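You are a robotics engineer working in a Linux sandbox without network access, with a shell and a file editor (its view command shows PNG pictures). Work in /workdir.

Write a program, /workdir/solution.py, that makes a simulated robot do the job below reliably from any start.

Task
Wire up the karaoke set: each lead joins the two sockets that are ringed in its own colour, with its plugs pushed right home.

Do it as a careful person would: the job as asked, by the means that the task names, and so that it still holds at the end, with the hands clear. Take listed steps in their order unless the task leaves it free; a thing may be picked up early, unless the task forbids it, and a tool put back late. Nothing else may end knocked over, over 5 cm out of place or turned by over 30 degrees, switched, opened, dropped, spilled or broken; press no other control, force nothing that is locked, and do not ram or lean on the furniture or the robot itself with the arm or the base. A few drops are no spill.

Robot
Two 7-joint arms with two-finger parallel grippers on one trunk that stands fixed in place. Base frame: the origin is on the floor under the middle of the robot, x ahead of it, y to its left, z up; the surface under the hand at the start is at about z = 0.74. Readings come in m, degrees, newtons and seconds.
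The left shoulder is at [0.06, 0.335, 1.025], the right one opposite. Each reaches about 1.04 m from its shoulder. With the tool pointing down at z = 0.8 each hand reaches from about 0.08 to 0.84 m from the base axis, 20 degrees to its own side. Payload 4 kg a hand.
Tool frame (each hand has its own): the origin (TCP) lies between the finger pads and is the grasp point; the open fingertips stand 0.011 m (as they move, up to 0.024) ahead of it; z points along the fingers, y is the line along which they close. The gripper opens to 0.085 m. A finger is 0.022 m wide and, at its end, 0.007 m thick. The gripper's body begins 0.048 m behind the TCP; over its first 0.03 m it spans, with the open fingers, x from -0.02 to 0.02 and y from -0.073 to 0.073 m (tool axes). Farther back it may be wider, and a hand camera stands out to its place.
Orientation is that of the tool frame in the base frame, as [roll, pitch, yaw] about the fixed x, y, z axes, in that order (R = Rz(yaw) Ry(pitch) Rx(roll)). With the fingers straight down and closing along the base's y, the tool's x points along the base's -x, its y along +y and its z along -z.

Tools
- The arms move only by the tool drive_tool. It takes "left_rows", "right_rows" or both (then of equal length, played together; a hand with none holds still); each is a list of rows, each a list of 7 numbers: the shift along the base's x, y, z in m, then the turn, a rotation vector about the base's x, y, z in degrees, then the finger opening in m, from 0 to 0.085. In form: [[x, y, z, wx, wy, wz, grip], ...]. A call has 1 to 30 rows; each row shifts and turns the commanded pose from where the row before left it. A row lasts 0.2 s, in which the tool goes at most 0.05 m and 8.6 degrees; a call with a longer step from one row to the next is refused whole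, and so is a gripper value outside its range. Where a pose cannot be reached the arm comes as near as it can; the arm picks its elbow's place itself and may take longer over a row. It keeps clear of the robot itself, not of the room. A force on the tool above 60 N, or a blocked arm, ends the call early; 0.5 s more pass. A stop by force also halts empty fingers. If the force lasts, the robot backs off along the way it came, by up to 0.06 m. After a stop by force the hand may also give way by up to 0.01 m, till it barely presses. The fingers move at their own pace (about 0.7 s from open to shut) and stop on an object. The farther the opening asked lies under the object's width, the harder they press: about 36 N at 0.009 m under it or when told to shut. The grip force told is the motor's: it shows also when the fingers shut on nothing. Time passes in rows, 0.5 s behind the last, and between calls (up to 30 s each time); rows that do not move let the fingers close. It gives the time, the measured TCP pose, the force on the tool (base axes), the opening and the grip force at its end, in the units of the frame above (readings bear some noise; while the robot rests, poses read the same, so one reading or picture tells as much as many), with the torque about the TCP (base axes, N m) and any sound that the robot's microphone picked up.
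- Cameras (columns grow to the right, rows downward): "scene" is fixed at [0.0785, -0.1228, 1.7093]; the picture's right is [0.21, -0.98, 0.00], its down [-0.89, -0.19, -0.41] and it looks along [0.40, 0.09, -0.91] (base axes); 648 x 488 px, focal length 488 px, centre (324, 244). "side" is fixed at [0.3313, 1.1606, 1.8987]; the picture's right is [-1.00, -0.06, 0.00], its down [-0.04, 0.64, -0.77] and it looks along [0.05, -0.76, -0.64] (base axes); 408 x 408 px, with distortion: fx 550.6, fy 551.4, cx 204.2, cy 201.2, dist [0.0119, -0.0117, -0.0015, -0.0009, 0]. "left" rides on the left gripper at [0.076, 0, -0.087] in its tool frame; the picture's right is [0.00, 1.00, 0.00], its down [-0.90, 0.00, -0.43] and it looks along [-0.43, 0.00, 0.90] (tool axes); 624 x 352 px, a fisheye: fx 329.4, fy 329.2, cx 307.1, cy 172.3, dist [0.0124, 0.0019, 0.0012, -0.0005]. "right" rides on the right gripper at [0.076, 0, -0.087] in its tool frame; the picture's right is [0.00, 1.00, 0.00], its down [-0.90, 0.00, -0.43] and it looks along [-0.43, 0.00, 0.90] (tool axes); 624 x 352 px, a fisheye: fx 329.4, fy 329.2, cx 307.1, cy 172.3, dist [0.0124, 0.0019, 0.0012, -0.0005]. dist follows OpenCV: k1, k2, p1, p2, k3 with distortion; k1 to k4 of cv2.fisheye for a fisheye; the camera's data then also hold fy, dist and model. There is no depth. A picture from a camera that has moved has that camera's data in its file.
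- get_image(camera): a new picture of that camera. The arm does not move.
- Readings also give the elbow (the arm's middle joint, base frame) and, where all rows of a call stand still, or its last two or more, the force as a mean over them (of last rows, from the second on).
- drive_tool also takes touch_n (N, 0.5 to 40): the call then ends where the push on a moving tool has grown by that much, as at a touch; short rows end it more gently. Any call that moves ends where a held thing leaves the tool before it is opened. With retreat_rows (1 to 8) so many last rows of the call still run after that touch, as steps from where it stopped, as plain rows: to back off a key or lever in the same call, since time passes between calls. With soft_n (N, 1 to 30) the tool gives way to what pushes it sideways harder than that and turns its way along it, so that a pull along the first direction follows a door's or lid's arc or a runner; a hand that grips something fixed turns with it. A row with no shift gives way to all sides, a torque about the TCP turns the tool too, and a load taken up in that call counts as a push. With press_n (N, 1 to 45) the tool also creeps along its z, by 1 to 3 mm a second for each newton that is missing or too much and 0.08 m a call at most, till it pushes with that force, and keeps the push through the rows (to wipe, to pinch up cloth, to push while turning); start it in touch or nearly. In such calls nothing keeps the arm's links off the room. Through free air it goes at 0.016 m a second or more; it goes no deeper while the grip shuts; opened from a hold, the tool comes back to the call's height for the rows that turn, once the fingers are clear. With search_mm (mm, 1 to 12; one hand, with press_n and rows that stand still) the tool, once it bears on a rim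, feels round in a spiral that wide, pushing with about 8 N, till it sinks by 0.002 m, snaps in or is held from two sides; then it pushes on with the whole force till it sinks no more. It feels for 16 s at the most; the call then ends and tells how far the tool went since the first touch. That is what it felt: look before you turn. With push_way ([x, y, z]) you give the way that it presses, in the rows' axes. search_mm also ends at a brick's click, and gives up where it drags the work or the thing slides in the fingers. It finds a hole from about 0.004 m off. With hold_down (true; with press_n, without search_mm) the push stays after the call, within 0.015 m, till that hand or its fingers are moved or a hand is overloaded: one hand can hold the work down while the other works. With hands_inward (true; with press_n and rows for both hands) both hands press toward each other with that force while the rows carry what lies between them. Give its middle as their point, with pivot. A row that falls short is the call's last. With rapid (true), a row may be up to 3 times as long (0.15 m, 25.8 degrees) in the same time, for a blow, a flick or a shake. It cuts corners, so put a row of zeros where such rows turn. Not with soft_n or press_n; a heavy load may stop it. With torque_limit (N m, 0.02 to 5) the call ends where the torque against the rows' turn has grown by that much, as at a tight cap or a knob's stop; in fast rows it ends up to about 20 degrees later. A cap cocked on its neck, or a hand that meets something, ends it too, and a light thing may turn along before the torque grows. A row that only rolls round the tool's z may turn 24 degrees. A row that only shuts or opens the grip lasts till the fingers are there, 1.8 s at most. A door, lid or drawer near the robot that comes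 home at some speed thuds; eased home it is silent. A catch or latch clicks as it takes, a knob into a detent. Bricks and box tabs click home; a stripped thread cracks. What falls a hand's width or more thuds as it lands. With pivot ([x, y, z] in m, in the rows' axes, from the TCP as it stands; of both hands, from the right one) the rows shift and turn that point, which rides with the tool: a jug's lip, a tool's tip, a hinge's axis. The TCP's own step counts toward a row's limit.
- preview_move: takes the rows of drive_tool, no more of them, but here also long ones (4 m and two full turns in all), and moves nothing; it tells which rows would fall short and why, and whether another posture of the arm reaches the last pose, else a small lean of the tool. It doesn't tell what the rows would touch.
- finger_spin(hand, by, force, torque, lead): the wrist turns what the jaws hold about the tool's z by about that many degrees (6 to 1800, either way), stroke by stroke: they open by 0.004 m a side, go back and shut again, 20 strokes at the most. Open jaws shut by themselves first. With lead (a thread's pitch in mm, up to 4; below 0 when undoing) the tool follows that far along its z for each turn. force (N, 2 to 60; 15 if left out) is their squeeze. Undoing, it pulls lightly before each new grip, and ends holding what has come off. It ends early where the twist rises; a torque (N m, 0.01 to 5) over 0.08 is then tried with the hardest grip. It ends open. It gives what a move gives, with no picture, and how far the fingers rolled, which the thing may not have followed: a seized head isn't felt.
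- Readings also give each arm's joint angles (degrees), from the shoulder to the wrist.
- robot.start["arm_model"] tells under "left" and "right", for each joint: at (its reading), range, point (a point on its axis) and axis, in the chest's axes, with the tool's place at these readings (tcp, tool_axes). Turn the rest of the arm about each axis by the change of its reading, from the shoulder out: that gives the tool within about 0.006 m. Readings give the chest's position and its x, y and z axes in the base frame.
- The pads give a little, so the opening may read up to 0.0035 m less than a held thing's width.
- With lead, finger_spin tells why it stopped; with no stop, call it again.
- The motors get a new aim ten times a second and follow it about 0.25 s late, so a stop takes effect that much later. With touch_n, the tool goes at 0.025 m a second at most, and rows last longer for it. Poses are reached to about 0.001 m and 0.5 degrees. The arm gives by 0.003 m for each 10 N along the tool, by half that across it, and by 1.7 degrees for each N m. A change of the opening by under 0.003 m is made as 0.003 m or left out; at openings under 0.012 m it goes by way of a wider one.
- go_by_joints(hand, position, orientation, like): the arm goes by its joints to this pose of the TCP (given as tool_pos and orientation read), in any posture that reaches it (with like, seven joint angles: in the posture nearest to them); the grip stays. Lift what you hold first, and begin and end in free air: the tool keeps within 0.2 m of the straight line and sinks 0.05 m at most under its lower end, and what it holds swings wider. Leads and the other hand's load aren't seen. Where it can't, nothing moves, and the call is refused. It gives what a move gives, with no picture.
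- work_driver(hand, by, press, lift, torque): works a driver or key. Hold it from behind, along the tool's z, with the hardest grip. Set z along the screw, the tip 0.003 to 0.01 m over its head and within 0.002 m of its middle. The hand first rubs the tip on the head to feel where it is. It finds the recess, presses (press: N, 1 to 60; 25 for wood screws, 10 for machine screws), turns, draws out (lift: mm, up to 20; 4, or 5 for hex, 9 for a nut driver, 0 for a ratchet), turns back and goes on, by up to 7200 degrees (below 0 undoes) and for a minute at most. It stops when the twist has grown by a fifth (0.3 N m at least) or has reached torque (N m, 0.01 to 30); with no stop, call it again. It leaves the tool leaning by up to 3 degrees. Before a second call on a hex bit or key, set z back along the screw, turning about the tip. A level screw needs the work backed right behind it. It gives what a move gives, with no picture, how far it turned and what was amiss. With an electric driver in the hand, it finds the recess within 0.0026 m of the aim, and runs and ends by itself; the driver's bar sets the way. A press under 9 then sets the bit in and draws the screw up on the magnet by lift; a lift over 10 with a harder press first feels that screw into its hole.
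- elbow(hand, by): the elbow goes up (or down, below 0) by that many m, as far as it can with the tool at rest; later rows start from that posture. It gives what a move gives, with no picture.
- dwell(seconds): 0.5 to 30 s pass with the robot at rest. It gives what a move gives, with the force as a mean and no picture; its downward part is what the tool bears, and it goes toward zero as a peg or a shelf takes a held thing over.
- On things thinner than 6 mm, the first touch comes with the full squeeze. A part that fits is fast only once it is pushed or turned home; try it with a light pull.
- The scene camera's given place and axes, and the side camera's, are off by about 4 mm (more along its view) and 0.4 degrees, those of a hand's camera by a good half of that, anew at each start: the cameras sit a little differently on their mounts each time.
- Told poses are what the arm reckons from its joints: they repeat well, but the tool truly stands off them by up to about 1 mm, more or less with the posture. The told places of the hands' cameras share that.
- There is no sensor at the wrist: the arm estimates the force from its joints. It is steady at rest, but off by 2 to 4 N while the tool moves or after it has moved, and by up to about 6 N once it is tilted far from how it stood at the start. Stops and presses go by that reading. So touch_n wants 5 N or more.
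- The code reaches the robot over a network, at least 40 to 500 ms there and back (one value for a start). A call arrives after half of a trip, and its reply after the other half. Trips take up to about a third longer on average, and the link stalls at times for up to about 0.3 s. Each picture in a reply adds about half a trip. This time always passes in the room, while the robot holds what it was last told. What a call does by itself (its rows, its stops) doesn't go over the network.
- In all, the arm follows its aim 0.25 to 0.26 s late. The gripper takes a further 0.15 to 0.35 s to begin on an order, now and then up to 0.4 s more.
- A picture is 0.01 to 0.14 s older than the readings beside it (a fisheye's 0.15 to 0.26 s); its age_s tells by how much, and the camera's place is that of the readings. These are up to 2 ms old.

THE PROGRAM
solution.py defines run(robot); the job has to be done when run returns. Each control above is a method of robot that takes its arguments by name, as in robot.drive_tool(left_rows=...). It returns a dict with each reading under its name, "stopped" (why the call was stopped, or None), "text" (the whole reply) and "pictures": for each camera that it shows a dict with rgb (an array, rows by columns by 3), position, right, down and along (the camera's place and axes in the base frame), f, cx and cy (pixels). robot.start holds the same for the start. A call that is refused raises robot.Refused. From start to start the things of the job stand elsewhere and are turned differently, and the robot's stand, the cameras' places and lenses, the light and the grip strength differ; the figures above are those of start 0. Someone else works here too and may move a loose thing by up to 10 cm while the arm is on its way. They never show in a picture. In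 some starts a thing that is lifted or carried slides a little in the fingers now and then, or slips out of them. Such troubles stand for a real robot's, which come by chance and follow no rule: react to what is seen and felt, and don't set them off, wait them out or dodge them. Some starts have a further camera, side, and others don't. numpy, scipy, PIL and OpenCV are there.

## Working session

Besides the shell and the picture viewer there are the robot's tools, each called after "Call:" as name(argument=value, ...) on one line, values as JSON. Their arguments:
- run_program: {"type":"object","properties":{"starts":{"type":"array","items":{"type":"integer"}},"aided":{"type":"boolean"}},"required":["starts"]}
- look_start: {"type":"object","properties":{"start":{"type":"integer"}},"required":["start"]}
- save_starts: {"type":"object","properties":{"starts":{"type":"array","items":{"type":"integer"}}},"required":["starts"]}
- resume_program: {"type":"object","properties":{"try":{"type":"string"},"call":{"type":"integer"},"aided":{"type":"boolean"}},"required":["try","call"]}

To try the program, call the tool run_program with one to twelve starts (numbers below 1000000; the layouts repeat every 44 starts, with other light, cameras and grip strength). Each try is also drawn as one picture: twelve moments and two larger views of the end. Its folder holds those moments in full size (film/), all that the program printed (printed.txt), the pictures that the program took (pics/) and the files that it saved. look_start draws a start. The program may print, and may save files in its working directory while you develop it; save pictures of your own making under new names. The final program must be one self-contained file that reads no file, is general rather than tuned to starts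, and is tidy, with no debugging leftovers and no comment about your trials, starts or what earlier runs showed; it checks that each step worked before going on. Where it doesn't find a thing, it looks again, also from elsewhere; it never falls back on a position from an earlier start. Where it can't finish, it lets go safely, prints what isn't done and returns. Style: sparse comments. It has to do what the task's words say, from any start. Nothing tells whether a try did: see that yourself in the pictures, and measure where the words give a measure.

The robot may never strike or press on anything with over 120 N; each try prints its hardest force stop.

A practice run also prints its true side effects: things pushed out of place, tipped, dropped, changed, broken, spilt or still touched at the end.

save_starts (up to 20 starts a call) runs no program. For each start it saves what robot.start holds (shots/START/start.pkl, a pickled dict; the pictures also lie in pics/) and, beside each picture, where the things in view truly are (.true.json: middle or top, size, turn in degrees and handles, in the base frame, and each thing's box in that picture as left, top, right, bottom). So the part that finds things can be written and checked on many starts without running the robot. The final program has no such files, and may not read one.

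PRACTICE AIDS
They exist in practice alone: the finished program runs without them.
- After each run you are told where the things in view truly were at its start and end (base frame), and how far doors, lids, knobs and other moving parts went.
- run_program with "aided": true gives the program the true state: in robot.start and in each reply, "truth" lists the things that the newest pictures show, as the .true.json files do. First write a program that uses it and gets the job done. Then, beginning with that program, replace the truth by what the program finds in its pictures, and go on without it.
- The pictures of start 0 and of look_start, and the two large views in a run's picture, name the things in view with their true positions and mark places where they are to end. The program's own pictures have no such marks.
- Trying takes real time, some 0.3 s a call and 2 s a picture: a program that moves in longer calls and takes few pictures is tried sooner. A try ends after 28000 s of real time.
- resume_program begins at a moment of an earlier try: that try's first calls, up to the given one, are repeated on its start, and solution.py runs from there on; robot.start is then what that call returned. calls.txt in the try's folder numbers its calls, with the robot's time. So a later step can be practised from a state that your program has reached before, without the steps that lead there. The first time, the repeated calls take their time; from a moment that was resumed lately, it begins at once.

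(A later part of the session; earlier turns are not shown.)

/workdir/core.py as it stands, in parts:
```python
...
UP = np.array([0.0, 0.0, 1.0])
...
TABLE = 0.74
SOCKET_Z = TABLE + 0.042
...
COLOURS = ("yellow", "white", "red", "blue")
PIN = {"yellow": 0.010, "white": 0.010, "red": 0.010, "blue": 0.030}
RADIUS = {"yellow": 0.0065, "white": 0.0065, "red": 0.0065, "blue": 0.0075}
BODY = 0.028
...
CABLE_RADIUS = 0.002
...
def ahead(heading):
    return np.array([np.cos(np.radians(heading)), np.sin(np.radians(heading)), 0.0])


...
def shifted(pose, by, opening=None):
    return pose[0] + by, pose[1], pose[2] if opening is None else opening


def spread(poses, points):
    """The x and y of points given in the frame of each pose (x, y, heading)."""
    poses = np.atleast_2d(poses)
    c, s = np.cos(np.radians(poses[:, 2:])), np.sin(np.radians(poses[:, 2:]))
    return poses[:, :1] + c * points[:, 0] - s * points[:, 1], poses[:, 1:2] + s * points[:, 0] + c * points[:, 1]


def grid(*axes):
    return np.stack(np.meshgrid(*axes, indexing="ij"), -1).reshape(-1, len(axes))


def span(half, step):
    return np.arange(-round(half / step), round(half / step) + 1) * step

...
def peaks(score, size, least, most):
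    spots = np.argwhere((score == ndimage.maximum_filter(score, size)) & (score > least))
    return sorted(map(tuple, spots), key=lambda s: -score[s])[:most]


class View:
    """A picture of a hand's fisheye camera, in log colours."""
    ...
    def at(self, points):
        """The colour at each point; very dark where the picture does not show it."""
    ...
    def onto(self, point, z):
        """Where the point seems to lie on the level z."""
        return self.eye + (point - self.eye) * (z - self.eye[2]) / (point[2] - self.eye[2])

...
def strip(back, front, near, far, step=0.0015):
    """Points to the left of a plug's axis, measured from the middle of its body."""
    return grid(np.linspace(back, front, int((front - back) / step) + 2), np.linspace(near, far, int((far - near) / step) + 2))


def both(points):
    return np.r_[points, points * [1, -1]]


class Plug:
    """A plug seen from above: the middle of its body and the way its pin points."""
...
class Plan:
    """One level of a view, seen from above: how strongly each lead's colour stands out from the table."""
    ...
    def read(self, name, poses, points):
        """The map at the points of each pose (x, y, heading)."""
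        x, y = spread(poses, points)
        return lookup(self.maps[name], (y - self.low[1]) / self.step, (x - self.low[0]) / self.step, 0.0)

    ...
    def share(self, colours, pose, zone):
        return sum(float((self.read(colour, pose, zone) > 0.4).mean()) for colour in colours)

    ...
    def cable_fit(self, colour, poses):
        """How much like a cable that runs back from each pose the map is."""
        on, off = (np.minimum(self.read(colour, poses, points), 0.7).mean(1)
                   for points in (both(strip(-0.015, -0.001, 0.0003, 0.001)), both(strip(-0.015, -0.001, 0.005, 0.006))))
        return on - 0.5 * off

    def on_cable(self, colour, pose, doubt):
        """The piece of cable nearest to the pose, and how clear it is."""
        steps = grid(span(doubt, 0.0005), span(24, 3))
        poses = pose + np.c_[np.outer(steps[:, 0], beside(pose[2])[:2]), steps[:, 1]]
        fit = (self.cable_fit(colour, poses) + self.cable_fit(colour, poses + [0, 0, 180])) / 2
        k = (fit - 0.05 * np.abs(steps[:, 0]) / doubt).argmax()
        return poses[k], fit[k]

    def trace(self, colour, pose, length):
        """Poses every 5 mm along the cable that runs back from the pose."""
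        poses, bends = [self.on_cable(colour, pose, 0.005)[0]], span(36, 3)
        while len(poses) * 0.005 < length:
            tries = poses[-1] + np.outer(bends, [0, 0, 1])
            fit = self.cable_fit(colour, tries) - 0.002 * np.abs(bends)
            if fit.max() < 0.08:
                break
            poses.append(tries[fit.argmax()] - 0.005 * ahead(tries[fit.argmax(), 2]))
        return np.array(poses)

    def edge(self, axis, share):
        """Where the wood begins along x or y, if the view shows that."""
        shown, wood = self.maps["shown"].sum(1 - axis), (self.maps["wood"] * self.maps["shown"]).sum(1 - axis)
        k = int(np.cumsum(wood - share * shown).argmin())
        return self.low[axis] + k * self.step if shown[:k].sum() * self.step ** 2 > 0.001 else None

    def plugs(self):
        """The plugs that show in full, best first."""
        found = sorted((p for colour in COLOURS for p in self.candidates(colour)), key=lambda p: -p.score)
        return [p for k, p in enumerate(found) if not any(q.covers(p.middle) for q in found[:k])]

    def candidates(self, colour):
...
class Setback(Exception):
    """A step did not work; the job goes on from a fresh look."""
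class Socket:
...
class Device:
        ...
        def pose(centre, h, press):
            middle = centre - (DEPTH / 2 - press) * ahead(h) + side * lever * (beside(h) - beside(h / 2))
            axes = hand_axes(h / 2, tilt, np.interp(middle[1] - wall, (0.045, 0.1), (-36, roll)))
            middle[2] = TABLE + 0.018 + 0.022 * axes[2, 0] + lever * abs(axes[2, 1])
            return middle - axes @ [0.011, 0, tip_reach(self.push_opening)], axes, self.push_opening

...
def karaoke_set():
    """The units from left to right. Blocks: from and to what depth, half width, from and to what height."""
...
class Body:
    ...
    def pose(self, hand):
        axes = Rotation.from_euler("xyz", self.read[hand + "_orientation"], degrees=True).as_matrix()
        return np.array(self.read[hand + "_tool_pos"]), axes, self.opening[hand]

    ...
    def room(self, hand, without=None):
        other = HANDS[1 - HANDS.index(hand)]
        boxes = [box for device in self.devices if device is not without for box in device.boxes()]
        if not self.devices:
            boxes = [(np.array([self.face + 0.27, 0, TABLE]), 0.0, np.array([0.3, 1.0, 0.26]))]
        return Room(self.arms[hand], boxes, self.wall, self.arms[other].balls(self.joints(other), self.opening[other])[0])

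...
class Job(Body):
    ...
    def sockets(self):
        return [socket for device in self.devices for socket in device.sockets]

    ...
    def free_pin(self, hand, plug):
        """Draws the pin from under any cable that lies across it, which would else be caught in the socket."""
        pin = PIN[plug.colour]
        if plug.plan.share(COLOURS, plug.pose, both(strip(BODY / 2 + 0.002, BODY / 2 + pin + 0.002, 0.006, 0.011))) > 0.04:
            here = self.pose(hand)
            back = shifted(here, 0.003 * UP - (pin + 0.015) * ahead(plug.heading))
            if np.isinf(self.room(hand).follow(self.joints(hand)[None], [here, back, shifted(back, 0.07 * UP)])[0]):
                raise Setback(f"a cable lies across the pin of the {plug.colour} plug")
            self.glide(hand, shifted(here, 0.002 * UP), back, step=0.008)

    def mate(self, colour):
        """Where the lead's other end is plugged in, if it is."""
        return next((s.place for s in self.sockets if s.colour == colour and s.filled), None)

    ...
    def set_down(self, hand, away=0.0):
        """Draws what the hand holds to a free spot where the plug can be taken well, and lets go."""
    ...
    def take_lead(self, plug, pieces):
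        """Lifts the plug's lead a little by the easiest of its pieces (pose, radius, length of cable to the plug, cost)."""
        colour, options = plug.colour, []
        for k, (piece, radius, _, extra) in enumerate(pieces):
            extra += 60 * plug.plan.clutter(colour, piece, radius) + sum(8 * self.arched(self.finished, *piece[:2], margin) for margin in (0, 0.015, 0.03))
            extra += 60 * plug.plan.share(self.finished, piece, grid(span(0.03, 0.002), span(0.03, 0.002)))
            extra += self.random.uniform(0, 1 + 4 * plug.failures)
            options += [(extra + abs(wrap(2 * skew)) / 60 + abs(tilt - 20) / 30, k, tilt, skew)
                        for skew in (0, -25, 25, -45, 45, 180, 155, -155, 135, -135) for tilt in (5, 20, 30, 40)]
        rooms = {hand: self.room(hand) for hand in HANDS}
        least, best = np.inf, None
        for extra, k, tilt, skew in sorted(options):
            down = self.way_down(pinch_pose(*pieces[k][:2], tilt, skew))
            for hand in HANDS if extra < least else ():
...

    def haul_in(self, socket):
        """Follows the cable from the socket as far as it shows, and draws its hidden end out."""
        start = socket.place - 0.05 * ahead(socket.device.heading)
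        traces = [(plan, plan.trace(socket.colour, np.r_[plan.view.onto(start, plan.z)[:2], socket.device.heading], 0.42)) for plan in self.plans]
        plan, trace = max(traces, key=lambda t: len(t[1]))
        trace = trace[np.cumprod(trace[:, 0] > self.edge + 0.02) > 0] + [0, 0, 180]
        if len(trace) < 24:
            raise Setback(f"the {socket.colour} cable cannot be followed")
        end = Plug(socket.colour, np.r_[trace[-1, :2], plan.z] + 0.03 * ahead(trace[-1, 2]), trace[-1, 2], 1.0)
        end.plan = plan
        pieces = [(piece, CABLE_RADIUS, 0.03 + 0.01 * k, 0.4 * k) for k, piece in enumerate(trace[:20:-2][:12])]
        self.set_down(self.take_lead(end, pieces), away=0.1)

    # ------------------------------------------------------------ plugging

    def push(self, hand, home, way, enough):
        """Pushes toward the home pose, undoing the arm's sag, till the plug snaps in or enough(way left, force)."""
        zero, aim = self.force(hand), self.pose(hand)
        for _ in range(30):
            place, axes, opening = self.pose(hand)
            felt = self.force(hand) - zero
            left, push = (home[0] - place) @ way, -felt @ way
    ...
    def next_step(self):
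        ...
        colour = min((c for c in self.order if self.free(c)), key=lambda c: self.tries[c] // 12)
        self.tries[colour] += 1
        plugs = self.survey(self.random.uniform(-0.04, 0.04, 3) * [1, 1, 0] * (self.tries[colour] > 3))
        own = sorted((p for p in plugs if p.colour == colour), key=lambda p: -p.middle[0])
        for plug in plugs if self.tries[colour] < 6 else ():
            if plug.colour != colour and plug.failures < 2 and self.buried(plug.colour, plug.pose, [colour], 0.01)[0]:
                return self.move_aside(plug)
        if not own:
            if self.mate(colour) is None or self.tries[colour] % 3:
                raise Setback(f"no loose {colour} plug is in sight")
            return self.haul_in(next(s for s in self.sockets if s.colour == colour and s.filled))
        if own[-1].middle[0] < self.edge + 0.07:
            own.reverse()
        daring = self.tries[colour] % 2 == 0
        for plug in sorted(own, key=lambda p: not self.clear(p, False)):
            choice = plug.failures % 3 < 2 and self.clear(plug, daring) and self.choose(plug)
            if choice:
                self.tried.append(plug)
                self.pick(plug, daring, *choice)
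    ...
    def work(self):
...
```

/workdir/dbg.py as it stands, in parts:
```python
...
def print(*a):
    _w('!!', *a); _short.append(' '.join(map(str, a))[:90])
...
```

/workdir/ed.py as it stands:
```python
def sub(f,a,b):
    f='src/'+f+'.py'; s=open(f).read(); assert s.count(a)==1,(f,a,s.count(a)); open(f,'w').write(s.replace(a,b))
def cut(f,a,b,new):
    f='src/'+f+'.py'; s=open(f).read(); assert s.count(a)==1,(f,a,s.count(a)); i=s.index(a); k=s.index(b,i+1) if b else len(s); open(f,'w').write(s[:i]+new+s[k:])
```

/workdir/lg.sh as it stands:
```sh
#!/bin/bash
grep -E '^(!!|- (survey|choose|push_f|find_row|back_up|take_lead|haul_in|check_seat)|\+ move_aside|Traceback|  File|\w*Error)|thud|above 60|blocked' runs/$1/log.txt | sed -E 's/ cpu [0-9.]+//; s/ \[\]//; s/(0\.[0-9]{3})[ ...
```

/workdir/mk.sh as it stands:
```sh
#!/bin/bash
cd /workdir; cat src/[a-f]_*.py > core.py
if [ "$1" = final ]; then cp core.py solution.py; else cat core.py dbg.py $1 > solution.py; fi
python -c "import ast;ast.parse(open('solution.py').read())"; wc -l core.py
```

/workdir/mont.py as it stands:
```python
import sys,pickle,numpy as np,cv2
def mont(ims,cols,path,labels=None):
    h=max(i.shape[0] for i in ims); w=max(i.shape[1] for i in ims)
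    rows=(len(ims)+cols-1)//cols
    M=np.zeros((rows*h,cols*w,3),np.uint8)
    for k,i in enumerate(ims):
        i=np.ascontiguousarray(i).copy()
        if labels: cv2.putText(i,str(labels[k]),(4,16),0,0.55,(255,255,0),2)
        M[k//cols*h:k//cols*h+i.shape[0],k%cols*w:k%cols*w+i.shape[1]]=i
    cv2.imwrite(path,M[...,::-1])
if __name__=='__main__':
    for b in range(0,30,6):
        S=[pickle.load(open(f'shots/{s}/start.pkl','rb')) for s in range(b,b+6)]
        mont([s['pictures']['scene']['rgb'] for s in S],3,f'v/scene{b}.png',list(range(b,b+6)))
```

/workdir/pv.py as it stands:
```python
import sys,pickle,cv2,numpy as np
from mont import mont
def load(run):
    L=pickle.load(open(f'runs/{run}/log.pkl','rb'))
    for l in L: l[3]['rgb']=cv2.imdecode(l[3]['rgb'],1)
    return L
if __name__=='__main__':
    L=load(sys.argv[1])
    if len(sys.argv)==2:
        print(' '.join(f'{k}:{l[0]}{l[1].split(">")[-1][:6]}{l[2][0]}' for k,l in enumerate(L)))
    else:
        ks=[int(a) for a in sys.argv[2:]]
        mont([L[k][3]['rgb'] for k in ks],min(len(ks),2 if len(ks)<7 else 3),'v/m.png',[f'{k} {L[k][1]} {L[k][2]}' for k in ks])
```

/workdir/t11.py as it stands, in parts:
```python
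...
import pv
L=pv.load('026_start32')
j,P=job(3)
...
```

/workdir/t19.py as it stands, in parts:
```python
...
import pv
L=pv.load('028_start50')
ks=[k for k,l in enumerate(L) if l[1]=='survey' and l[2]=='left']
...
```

View /workdir/v/m.png

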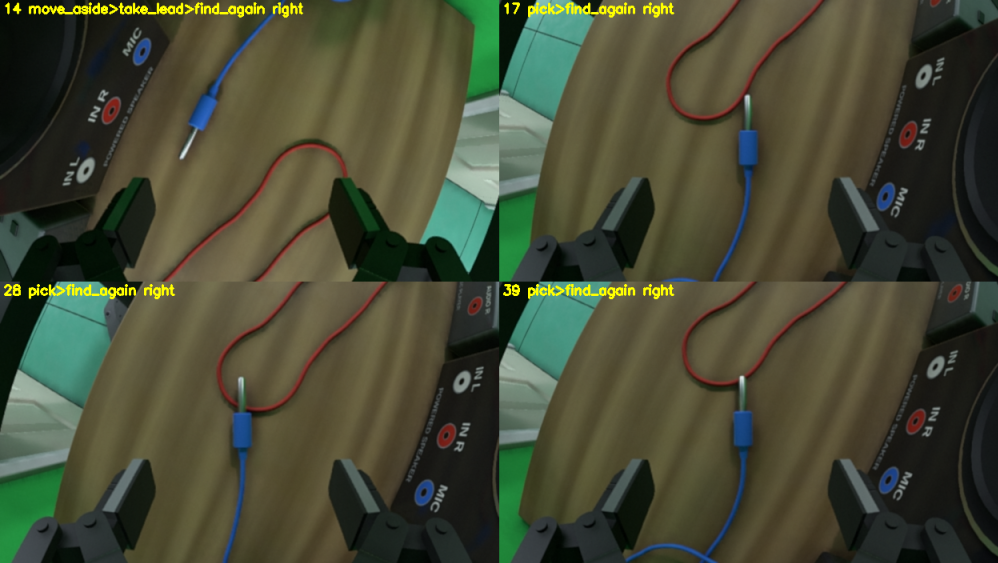

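```bash
cd /workdir && cp -r src src_028 && cat > e11.py <<'E'
from ed import *
cut('c_see','    def trace(self, colour, pose, length):','    def edge(self','''    def trace(self, colour, pose, length):
        """Poses every 5 mm along the cable that runs back from the pose, also a short way under other cables."""
        poses, bends, hidden = [self.on_cable(colour, pose, 0.005)[0]], span(36, 3), 0
        while len(poses) * 0.005 < length and hidden < 9:
            tries = poses[-1] + np.outer(bends, [0, 0, 1])
            fit = self.cable_fit(colour, tries) - 0.002 * np.abs(bends)
            hidden = hidden + 1 if fit.max() < 0.08 else 0
            if hidden:
                fit = np.max([self.cable_fit(c, tries) for c in COLOURS], 0) - 0.02 * np.abs(bends)
            poses.append(tries[fit.argmax()] - 0.005 * ahead(tries[fit.argmax(), 2]))
        return np.array(poses[:len(poses) - hidden])

    def covered(self, plug):
        """Whether a cable runs over the plug's pin."""
        zones = [both(strip(BODY / 2 + 0.002, BODY / 2 + PIN[plug.colour], *band)) for band in ((0.0, 0.001), (0.006, 0.011))]
        return any(all(self.share([colour], plug.pose, zone) > 0.04 for zone in zones) for colour in COLOURS)

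    def patches(self, colour):
        """Where the colour is strongest."""
        return [self.low + self.step * np.array(spot) for spot in peaks(self.maps[colour], int(0.05 / self.step), 0.4, 20)]

''')
cut('f_job','        pin = PIN[plug.colour]\n        if plug.plan.share','            if np.isinf(self.room(hand).follow','''        if plug.plan.covered(plug):
            here = self.pose(hand)
            back = shifted(here, 0.003 * UP - (PIN[plug.colour] + 0.015) * ahead(plug.heading))
''')
cut('f_job','    def haul_in(self, socket):','    # ------------------------------------------------------------ plugging','''    def haul_in(self, colour):
        """Follows a lead as far as it shows, from its socket if it has one, and draws that end out into the open."""
        traces = []
        for plan in self.plans:
            if self.mate(colour) is None:
                starts = [np.r_[spot, heading] for spot in plan.patches(colour) if spot[0] < self.face - 0.03 for heading in range(0, 360, 45)]
            else:
                starts = [np.r_[plan.view.onto(self.mate(colour) - 0.05 * ahead(0), plan.z)[:2], 0.0]]
            for start in starts:
                trace = plan.trace(colour, start, 0.42)
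                trace = trace[np.cumprod(trace[:, 0] > self.edge + 0.02) > 0]
                if len(trace) >= 24:
                    traces.append((plan.cable_fit(colour, trace).sum(), plan, trace + [0, 0, 180]))
        if not traces:
            raise Setback(f"the {colour} cable cannot be followed")
        _, plan, trace = max(traces, key=lambda t: t[0])
        end = Plug(colour, np.r_[trace[-1, :2], plan.z] + 0.03 * ahead(trace[-1, 2]), trace[-1, 2], 1.0)
        end.plan, end.failures = plan, self.tries[colour] // 6
        pieces = [(piece, CABLE_RADIUS, 0.03 + 0.01 * k, 0.4 * abs(k - 4)) for k, piece in enumerate(trace[:20:-2][:14])]
        self.set_down(self.take_lead(end, pieces), away=0.1)

''')
sub('f_job','''            if self.mate(colour) is None or self.tries[colour] % 3:
                raise Setback(f"no loose {colour} plug is in sight")
            return self.haul_in(next(s for s in self.sockets if s.colour == colour and s.filled))''','''            if self.tries[colour] % 3:
                raise Setback(f"no loose {colour} plug is in sight")
            return self.haul_in(colour)''')
sub('f_job','extra += 60 * plug.plan.share(self.finished, piece, grid(span(0.03, 0.002), span(0.03, 0.002)))',
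 'extra += sum(60 * plug.plan.share(self.finished, piece, grid(span(half, 0.002), span(half, 0.002))) for half in (0.016, 0.03))')
E
python e11.py; ./mk.sh; cat > t20.py <<'E'
from off import *
import pv,re,time
from mont import mont
for run,k,c,f,h in [('026_start32',133,0,0,0),('028_start51',17,0,0,0),('028_start51',28,0,0,0),('028_start51',39,0,0,0),('024_start71',55,0,0,0),('024_start68',43,0,0,0),('023_start10',58,0,0,0),('023_start10',64,0,0,0),('024_start65',11,0,0,0),('023_start7',10,0,0,0),('024_start100012',46,0,0,0),('023_start20',6,0,0,0)]:
    T=open(f'runs/{run}/log.txt').read(); L=pv.load(run)
    n=re.search(rf'find_again PIC {k} \w+\n- find_again <(\w+) \[([-\d.]+), ([-\d.]+)\] h(-?\d+)',T)
    c,h=n[1],float(n[4]); p=Plug(c,np.array([float(n[2]),float(n[3]),0.747])-BODY/2*ahead(h),h,1)
    plan=Plan(View(L[k][3]),p.middle-0.13,p.middle+0.13,TABLE+RADIUS[c],0.0007)
    g=grid(np.arange(0.06,-0.03,-0.0005),np.arange(0.04,-0.04,-0.0005)); x,y=spread(p.pose,g)
    im=np.clip((np.exp(plan.view.at(np.c_[x[0],y[0],0*x[0]+plan.z]))-8)*1.4,0,255).astype(np.uint8).reshape(180,160,3)
    globals().setdefault('ims',[]).append(im); globals().setdefault('lab',[]).append(str(plan.covered(p)))
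mont(ims,6,'v/a.png',lab)
def show(plan,traces):
    v=plan.view; g=grid(np.arange(0.68,0.28,-0.001),np.arange(0.4,-0.15,-0.001),[plan.z])
    im=np.clip((np.exp(v.at(g)).reshape(400,-1,3)-8)*1.4,0,255).astype(np.uint8).copy()
    for t in traces:
        for q in t: cv2.circle(im,(int((0.4-q[1])*1000),int((0.68-q[0])*1000)),1,(255,0,255),-1)
    return im
ims=[]
L=pv.load('028_start56')
for k,f,h in ((57,(0.5394,0.0578),22),(60,(0.5192,0.0943),30)):
    plan=Plan(View(L[k][3]),(0.33,-0.25),(0.68,0.59),TABLE+0.007); p=Plug('yellow',np.r_[f,0.747]-BODY/2*ahead(h),h,1)
    ims.append(show(plan,[plan.trace('yellow',p.pose-0.032*ahead(h),0.18)]))
L=pv.load('028_start50')
for k,c in ((50,'yellow'),(38,'white')):
    plan=Plan(View(L[k][3]),(0.28,-0.25),(0.63,0.59),TABLE+0.007); t0=time.time()
    tr=[plan.trace(c,np.r_[s,h],0.42) for s in plan.patches(c) if s[0]<0.58 for h in range(0,360,45)]
    tr=[t[np.cumprod(t[:,0]>0.33)>0] for t in tr]; tr=[t for t in tr if len(t)>=24]
    best=max(tr,key=lambda t:plan.cable_fit(c,t).sum()); print(len(tr),len(best),best[-1],time.time()-t0)
    ims.append(show(plan,[best]))
mont(ims,2,'v/m.png',['']*4)
a,m=cv2.imread('v/a.png'),cv2.imread('v/m.png'); a=np.pad(a,((0,0),(0,m.shape[1]-a.shape[1]),(0,0))); cv2.imwrite('v/m.png',np.vstack([a,m]))
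E
python t20.py
```

```text
1360 core.py
60 84 [ 0.467  0.217 63.   ] 1.6204164028167725
66 69 [  0.333   0.255 393.   ] 2.274932861328125
```

View /workdir/v/m.png

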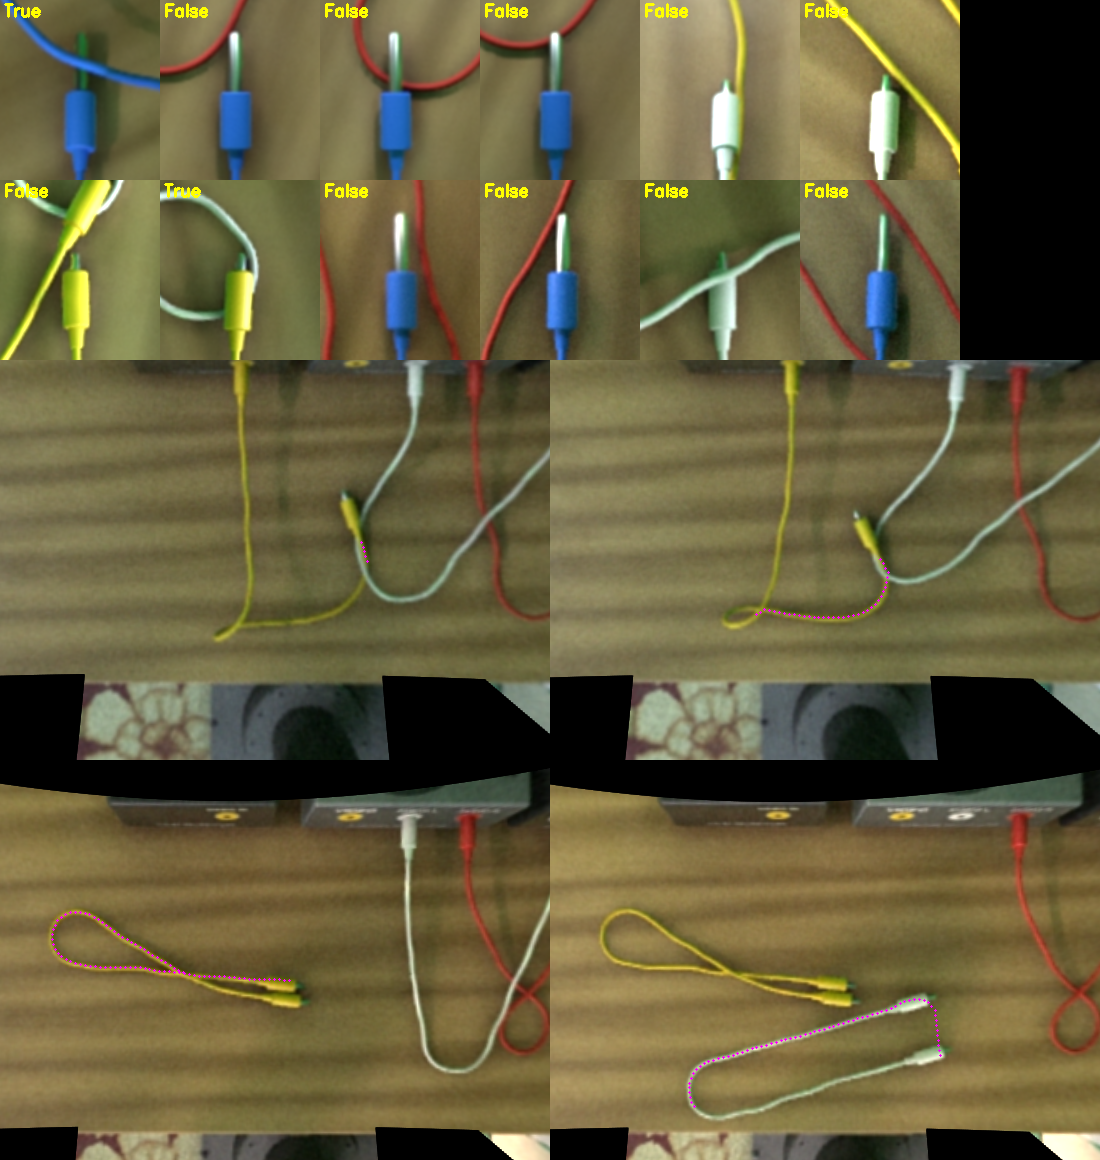

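```bash
cd /workdir && cat > e12.py <<'E'
from ed import *
sub('c_see','''                fit = np.max([self.cable_fit(c, tries) for c in COLOURS], 0) - 0.02 * np.abs(bends)
''','''                fit = np.max([self.cable_fit(c, tries) for c in COLOURS if c != colour], 0) - 0.02 * np.abs(bends)
            if fit.max() < 0.03:
                hidden -= 1
                break
''')
sub('c_see','both(strip(BODY / 2 + 0.002, BODY / 2 + PIN[plug.colour], *band))','both(strip(BODY / 2 - 0.001, BODY / 2 + PIN[plug.colour], *band))')
sub('f_job','trace = plan.trace(colour, start, 0.42)','trace = plan.trace(colour, start, 0.55)')
E
python e12.py; ./mk.sh; cat > t21.py <<'E'
from off import *
import pv
L=pv.load('028_start56')
k,f,h=57,(0.5394,0.0578),22
plan=Plan(View(L[k][3]),(0.33,-0.25),(0.68,0.59),TABLE+0.007); p=Plug('yellow',np.r_[f,0.747]-BODY/2*ahead(h),h,1)
m=np.stack([plan.maps['white'],plan.maps['yellow'],plan.maps['yellow']*0+plan.maps['red']],-1)[40:260,230:450][::-1,::-1]
im=cv2.resize(np.clip(m*400,0,255).astype(np.uint8),None,fx=2.5,fy=2.5); cv2.imwrite('v/m.png',im)
t=plan.trace('yellow',p.pose-0.032*ahead(h),0.18); print(np.c_[t,plan.cable_fit('yellow',t)])
E
python t21.py
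```

```text
1363 core.py
[[ 0.498  0.038 16.     0.53 ]
 [ 0.493  0.037 16.     0.474]
 [ 0.488  0.035 16.     0.351]
 [ 0.483  0.034 16.     0.185]
 [ 0.478  0.033 16.     0.066]]
```

View /workdir/v/m.png

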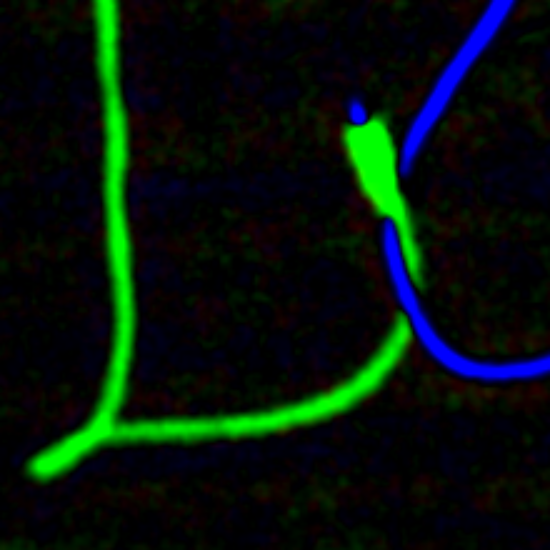

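```bash
cd /workdir && cat > e13.py <<'E'
from ed import *
cut('c_see','    def trace(self, colour, pose, length):','    def covered(self','''    def trace(self, colour, pose, length):
        """Poses about every 5 mm along the cable that runs back from the pose, hopping over other cables."""
        poses, bends = [self.on_cable(colour, pose, 0.005)[0]], span(36, 3)
        hops = grid(np.arange(0.006, 0.036, 0.002), span(42, 6), span(20, 10))
        while len(poses) * 0.005 < length:
            tries = poses[-1] + np.outer(bends, [0, 0, 1])
            fit = self.cable_fit(colour, tries) - 0.002 * np.abs(bends)
            if fit.max() < 0.08 and self.share(set(COLOURS) - {colour}, poses[-1], both(strip(-0.02, 0, 0, 0.005))) > 0.05:
                tries = np.array([poses[-1] - far * ahead(poses[-1][2] + aside) + [0, 0, aside + bend] for far, aside, bend in hops])
                fit = self.cable_fit(colour, tries) - 6 * hops[:, 0]
            if fit.max() < 0.08:
                break
            poses.append(tries[fit.argmax()] - 0.005 * ahead(tries[fit.argmax(), 2]))
        return np.array(poses)

''')
E
python e13.py; ./mk.sh; sed -i 's/np.r_\[s,h\],0.42/np.r_[s,h],0.55/' t20.py; python t20.py
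```

```text
1363 core.py
60 110 [ 0.435  0.103 78.   ] 1.3717429637908936
65 55 [  0.33    0.252 405.   ] 1.8255434036254883
```

View /workdir/v/m.png

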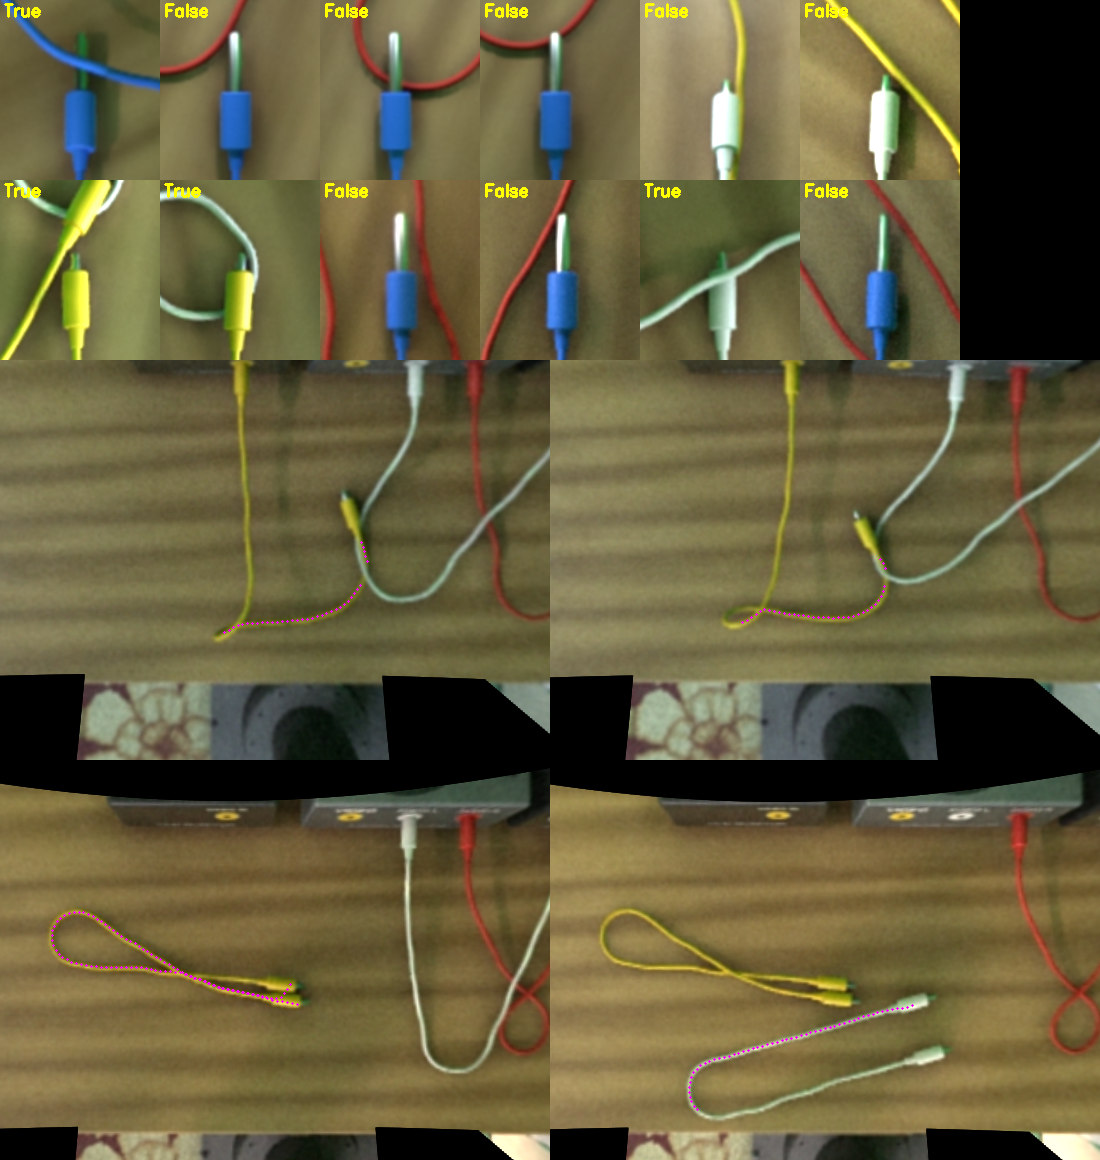

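```bash
cd /workdir && grep -m1 -B4 'no loose yellow' runs/028_start50/log.txt | cut -c1-100; grep -m1 'find_row None' runs/028_start50/log.txt | cut -c1-300;  grep -m1 'find_row None' runs/028_start56/log.txt | cut -c1-300; sed -n '/^31[89] /p' runs/028_start56/log.txt | cut -c1-100; cat > h2.py <<'E'

def _run(robot):
    j = Job(robot)
    j.devices = karaoke_set(); j.face = FACE; j.wall = -0.485; j.middle = 0; j.edge = FACE - 0.3
    for d, y, cs in zip(j.devices, YS, (['yellow'], ['yellow', 'white', 'red'], ['white', 'red', 'blue'], ['blue'])):
        d.place = np.array([FACE, y, SOCKET_Z]); d.sockets = [Socket(d, c, o) for c, o in zip(cs, d.offsets)]; d.backed = True
    for k in FILLED: j.sockets[k].filled = j.sockets[k].home = True
    j.work()
E
(cat h2.py; echo "FACE, YS, FILLED = 0.611, (0.199, 0, -0.195, -0.374), range(2, 8)") > h.py; ./mk.sh h.py
```

```text
285 survey l go t 501.7 [0.4261, 0.1734, 1.1361] [179.9, -13.7, 0.0] F [1.1, 1.9, -0.4] g 0.0852 0.0
286 survey PIC 50 left
287 survey PIC 51 right
- survey [] [] cpu 1.1  
!! no loose yellow plug is in sight
- find_row None [] cpu 2.5 ('[<screen [0.5929, 0.1979] h4.4> <player [0.6134, 0.0033] h-0.1> <speaker [0.6117, -0.1947] h-0.1> <microphone [0.6058, -0.3405] h-14.0>]', 'wall', np.float64(-0.484), 'edge', 0.15) 
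- find_row None [] cpu 2.2 ('[<screen [0.6637, 0.1878] h-0.2> <player [0.6636, -0.004] h0.1> <speaker [0.6636, -0.2021] h-0.1> <microphone [0.6403, -0.3474] h-11.9>]', 'wall', np.float64(-0.49), 'edge', 0.15) 
318 survey l go t 551.0 [0.57, 0.0009, 0.9948] [155.5, -30.9, -5.6] F [0.6, -2.7, -0.3] g 0.085 0.1 
319 survey l go t 554.6 [0.4772, 0.1664, 1.1365] [-180.0, -13.6, -0.2] F [-0.8, -2.6, 0.6] g 0.085 0
1363 core.py
```

Call:
resume_program(try="028_start50", call=285)

```text
start 50: the program ran to its end; ended at 916 s after 200 calls; force stops 0; side effects: none; picture: runs/029_start50/film.png
truly, at the start (base frame, m): yellow lead middle [0.535, 0.162, 0.743]; yellow plug middle [0.502, 0.025, 0.746], turned -2.0 degrees; yellow plug middle [0.557, 0.023, 0.746], turned -2.0 degrees; white lead middle [0.368, 0.157, 0.743]; white plug middle [0.382, 0.018, 0.746], turned 17.0 degrees; white plug middle [0.434, 0.034, 0.746], turned 17.0 degrees; red lead middle [0.316, -0.26, 0.741]; red plug middle [0.354, -0.125, 0.746], turned -27.0 degrees; red plug middle [0.403, -0.15, 0.746], turned -27.0 degrees; blue lead middle [0.533, -0.288, 0.743]; blue plug middle [0.52, -0.138, 0.747], turned -5.0 degrees; blue plug middle [0.574, -0.144, 0.747], turned -5.0 degrees; powered speaker middle [0.685, -0.195, 0.865], turned -90.0 degrees; desk microphone middle [0.677, -0.361, 0.876], turned -105.0 degrees; small screen middle [0.664, 0.2, 0.853], turned -85.0 degrees; disc player middle [0.685, 0.0, 0.777], turned -90.0 degrees
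truly, at the end (base frame, m): yellow lead middle [0.462, 0.119, 0.759]; yellow plug middle [0.596, 0.055, 0.782], turned 90.0 degrees; yellow plug middle [0.597, 0.17, 0.782], turned 90.0 degrees; white lead middle [0.464, -0.067, 0.759]; white plug middle [0.597, -0.143, 0.781], turned 90.0 degrees; white plug middle [0.596, 0.001, 0.782], turned 90.0 degrees; red lead middle [0.474, -0.127, 0.759]; red plug middle [0.595, -0.195, 0.781], turned -91.0 degrees; red plug middle [0.596, -0.054, 0.782], turned -90.0 degrees; blue lead middle [0.475, -0.319, 0.759]; blue plug middle [0.606, -0.374, 0.782], turned -90.0 degrees; blue plug middle [0.607, -0.247, 0.782], turned -90.0 degrees; powered speaker middle [0.686, -0.195, 0.865], turned -90.0 degrees; small screen middle [0.686, 0.2, 0.853], turned -90.0 degrees; desk microphone middle [0.686, -0.374, 0.876], turned -90.0 degrees
no loose yellow plug is in sight | no loose yellow plug is in sight | no loose yellow plug is in sight | the fingers came down on something | the fingers came down on something | the fingers came down on something | the right arm finds no free way cpu 47
```

```bash
cd /workdir && ./lg.sh 029_start50 130 | cut -c1-130; grep -B4 'came down on' runs/029_start50/log.txt | cut -c1-140; (cat h2.py; echo "FACE, YS, FILLED = 0.662, (0.19, 0, -0.195, -0.357), [0]+list(range(2, 8))") > h.py; ./mk.sh h.py
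```

```text
- survey []  
!! no loose y plug is in sight
- survey []  
!! no loose y plug is in sight
- survey []  
- take_lead left  
- haul_in None  
- survey []  
!! no loose y plug is in sight
- survey [<y[.426, .225] h-101 s.53>]  
+ move_aside [<y[.426, .225] h-101 s.53>]
- take_lead left  
- survey [<y[.458, .236] h-124 s.62>]  
- choose [left 45 <y@screen [.611, .169]> 0]  
!! the fingers came down on something
- survey [<y[.457, .235] h-124 s.56>]  
+ move_aside [<y[.457, .235] h-124 s.56>]
- take_lead left  
- survey [<y[.441, .238] h-115 s.58>]  
- choose [left 45 <y@screen [.611, .169]> 0]  
!! the fingers came down on something
- survey [<y[.442, .237] h-113 s.59> <y[.464, .229] h-96 s.60>]  
+ move_aside [<y[.442, .237] h-113 s.59>]
- take_lead left  
- survey [<y[.497, .228] h-60 s.60> <y[.474, .213] h-87 s.52>]  
- choose [left 45 <y@screen [.611, .169]> 0]  
!! the fingers came down on something
- survey [<y[.496, .228] h-63 s.60>]  
+ move_aside [<y[.496, .228] h-63 s.60>]
- take_lead left  
- survey [<y[.465, .254] h-46 s.64> <y[.453, .222] h-77 s.54>]  
- choose [left 35 <y@screen [.611, .169]> 0]  
- check_seat .000 [<y@screen [.612, .171]>]  
- survey [<y[.494, .136] h-36 s.77>]  
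- choose [right 52 <y@player [.611, .055]> 0]  
!! the right arm finds no free way
- survey [<y[.494, .136] h-36 s.77>]  
- choose [right 52 <y@player [.611, .055]> 0]  
- check_seat -.000 [<y@player [.610, .056]>]  
- find_again <yellow [0.4345, 0.2341] h-129 s0.80> [] cpu 0.1  
50 pick l dr t 604.6 [0.4859, 0.2769, 0.8467] [-179.6, -44.9, -123.9] F [-1.2, 0.6, -2.0] g 0.0245 0.0   
51 pick l dr t 605.8 [0.4519, 0.2549, 0.7795] [179.6, -45.2, -129.5] F [-0.4, -0.3, -2.2] g 0.0245 0.1   
52 pick l dr t 607.0 [0.4525, 0.2555, 0.7774] [-179.9, -45.1, -129.5] F [-0.8, -0.7, -0.7] g 0.0245 0.2  stopped in row 3 (left hand): the f
!! the fingers came down on something
--
- find_again <yellow [0.4379, 0.2315] h-114 s0.72> [] cpu 0.1  
77 pick l dr t 664.8 [0.463, 0.2827, 0.8465] [180.0, -44.9, -115.5] F [-1.4, 0.0, -1.6] g 0.0236 0.0   
78 pick l dr t 666.0 [0.4485, 0.2562, 0.7797] [179.9, -45.0, -114.0] F [-0.3, 0.8, -0.2] g 0.0236 0.1   
79 pick l dr t 667.2 [0.4501, 0.2568, 0.7776] [-180.0, -45.0, -114.0] F [-0.4, 2.4, 0.9] g 0.0236 0.0  stopped in row 3 (left hand): the for
!! the fingers came down on something
--
- find_again <yellow [0.4954, 0.224] h-62 s0.89> [] cpu 0.1  
106 pick l dr t 727.3 [0.4726, 0.271, 0.847] [179.8, -45.2, -60.1] F [-1.2, 0.4, 0.0] g 0.0236 0.1   
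107 pick l dr t 728.5 [0.4825, 0.2487, 0.779] [-179.7, -44.8, -62.0] F [0.7, 0.5, -1.6] g 0.0236 0.1   
108 pick l dr t 729.6 [0.483, 0.2486, 0.7765] [-179.7, -45.0, -62.1] F [-0.1, 0.3, 1.3] g 0.0236 0.1  stopped in row 3 (left hand): the forc
!! the fingers came down on something
1363 core.py
```

Call:
resume_program(try="028_start56", call=319)

```text
start 56: the program ran to its end; ended at 655 s after 50 calls; force stops 0; side effects: none; picture: runs/030_start56/film.png
truly, at the start (base frame, m): yellow lead middle [0.472, 0.185, 0.743]; yellow plug middle [0.521, 0.054, 0.747], turned 32.0 degrees; yellow plug middle [0.568, 0.081, 0.747], turned 29.0 degrees; white lead middle [0.517, 0.124, 0.743]; white plug middle [0.497, -0.014, 0.746], turned 3.0 degrees; white plug middle [0.552, -0.013, 0.746], turned 2.0 degrees; red lead middle [0.569, -0.354, 0.743]; red plug middle [0.482, -0.243, 0.746], turned 27.0 degrees; red plug middle [0.531, -0.219, 0.746], turned 27.0 degrees; blue lead middle [0.606, -0.276, 0.744]; blue plug middle [0.571, -0.14, 0.747], turned 17.0 degrees; blue plug middle [0.624, -0.125, 0.747], turned 17.0 degrees; small screen middle [0.735, 0.19, 0.853], turned -90.0 degrees; powered speaker middle [0.735, -0.195, 0.865], turned -90.0 degrees; disc player middle [0.735, 0.0, 0.777], turned -90.0 degrees; desk microphone middle [0.711, -0.354, 0.876], turned -103.0 degrees
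truly, at the end (base frame, m): yellow lead middle [0.52, 0.116, 0.759]; yellow plug middle [0.647, 0.161, 0.782], turned 90.0 degrees; yellow plug middle [0.647, 0.055, 0.781], turned 90.0 degrees; white lead middle [0.513, -0.069, 0.758]; white plug middle [0.646, -0.142, 0.781], turned 89.0 degrees; white plug middle [0.645, 0.0, 0.781], turned 90.0 degrees; red lead middle [0.513, -0.13, 0.757]; red plug middle [0.646, -0.055, 0.781], turned -90.0 degrees; red plug middle [0.646, -0.194, 0.781], turned -90.0 degrees; blue lead middle [0.524, -0.311, 0.759]; blue plug middle [0.656, -0.358, 0.782], turned -90.0 degrees; blue plug middle [0.656, -0.246, 0.782], turned -90.0 degrees; powered speaker middle [0.736, -0.194, 0.865], turned -90.0 degrees; small screen middle [0.736, 0.19, 0.853], turned -90.0 degrees; desk microphone middle [0.736, -0.358, 0.876], turned -90.0 degrees
 cpu 7
```

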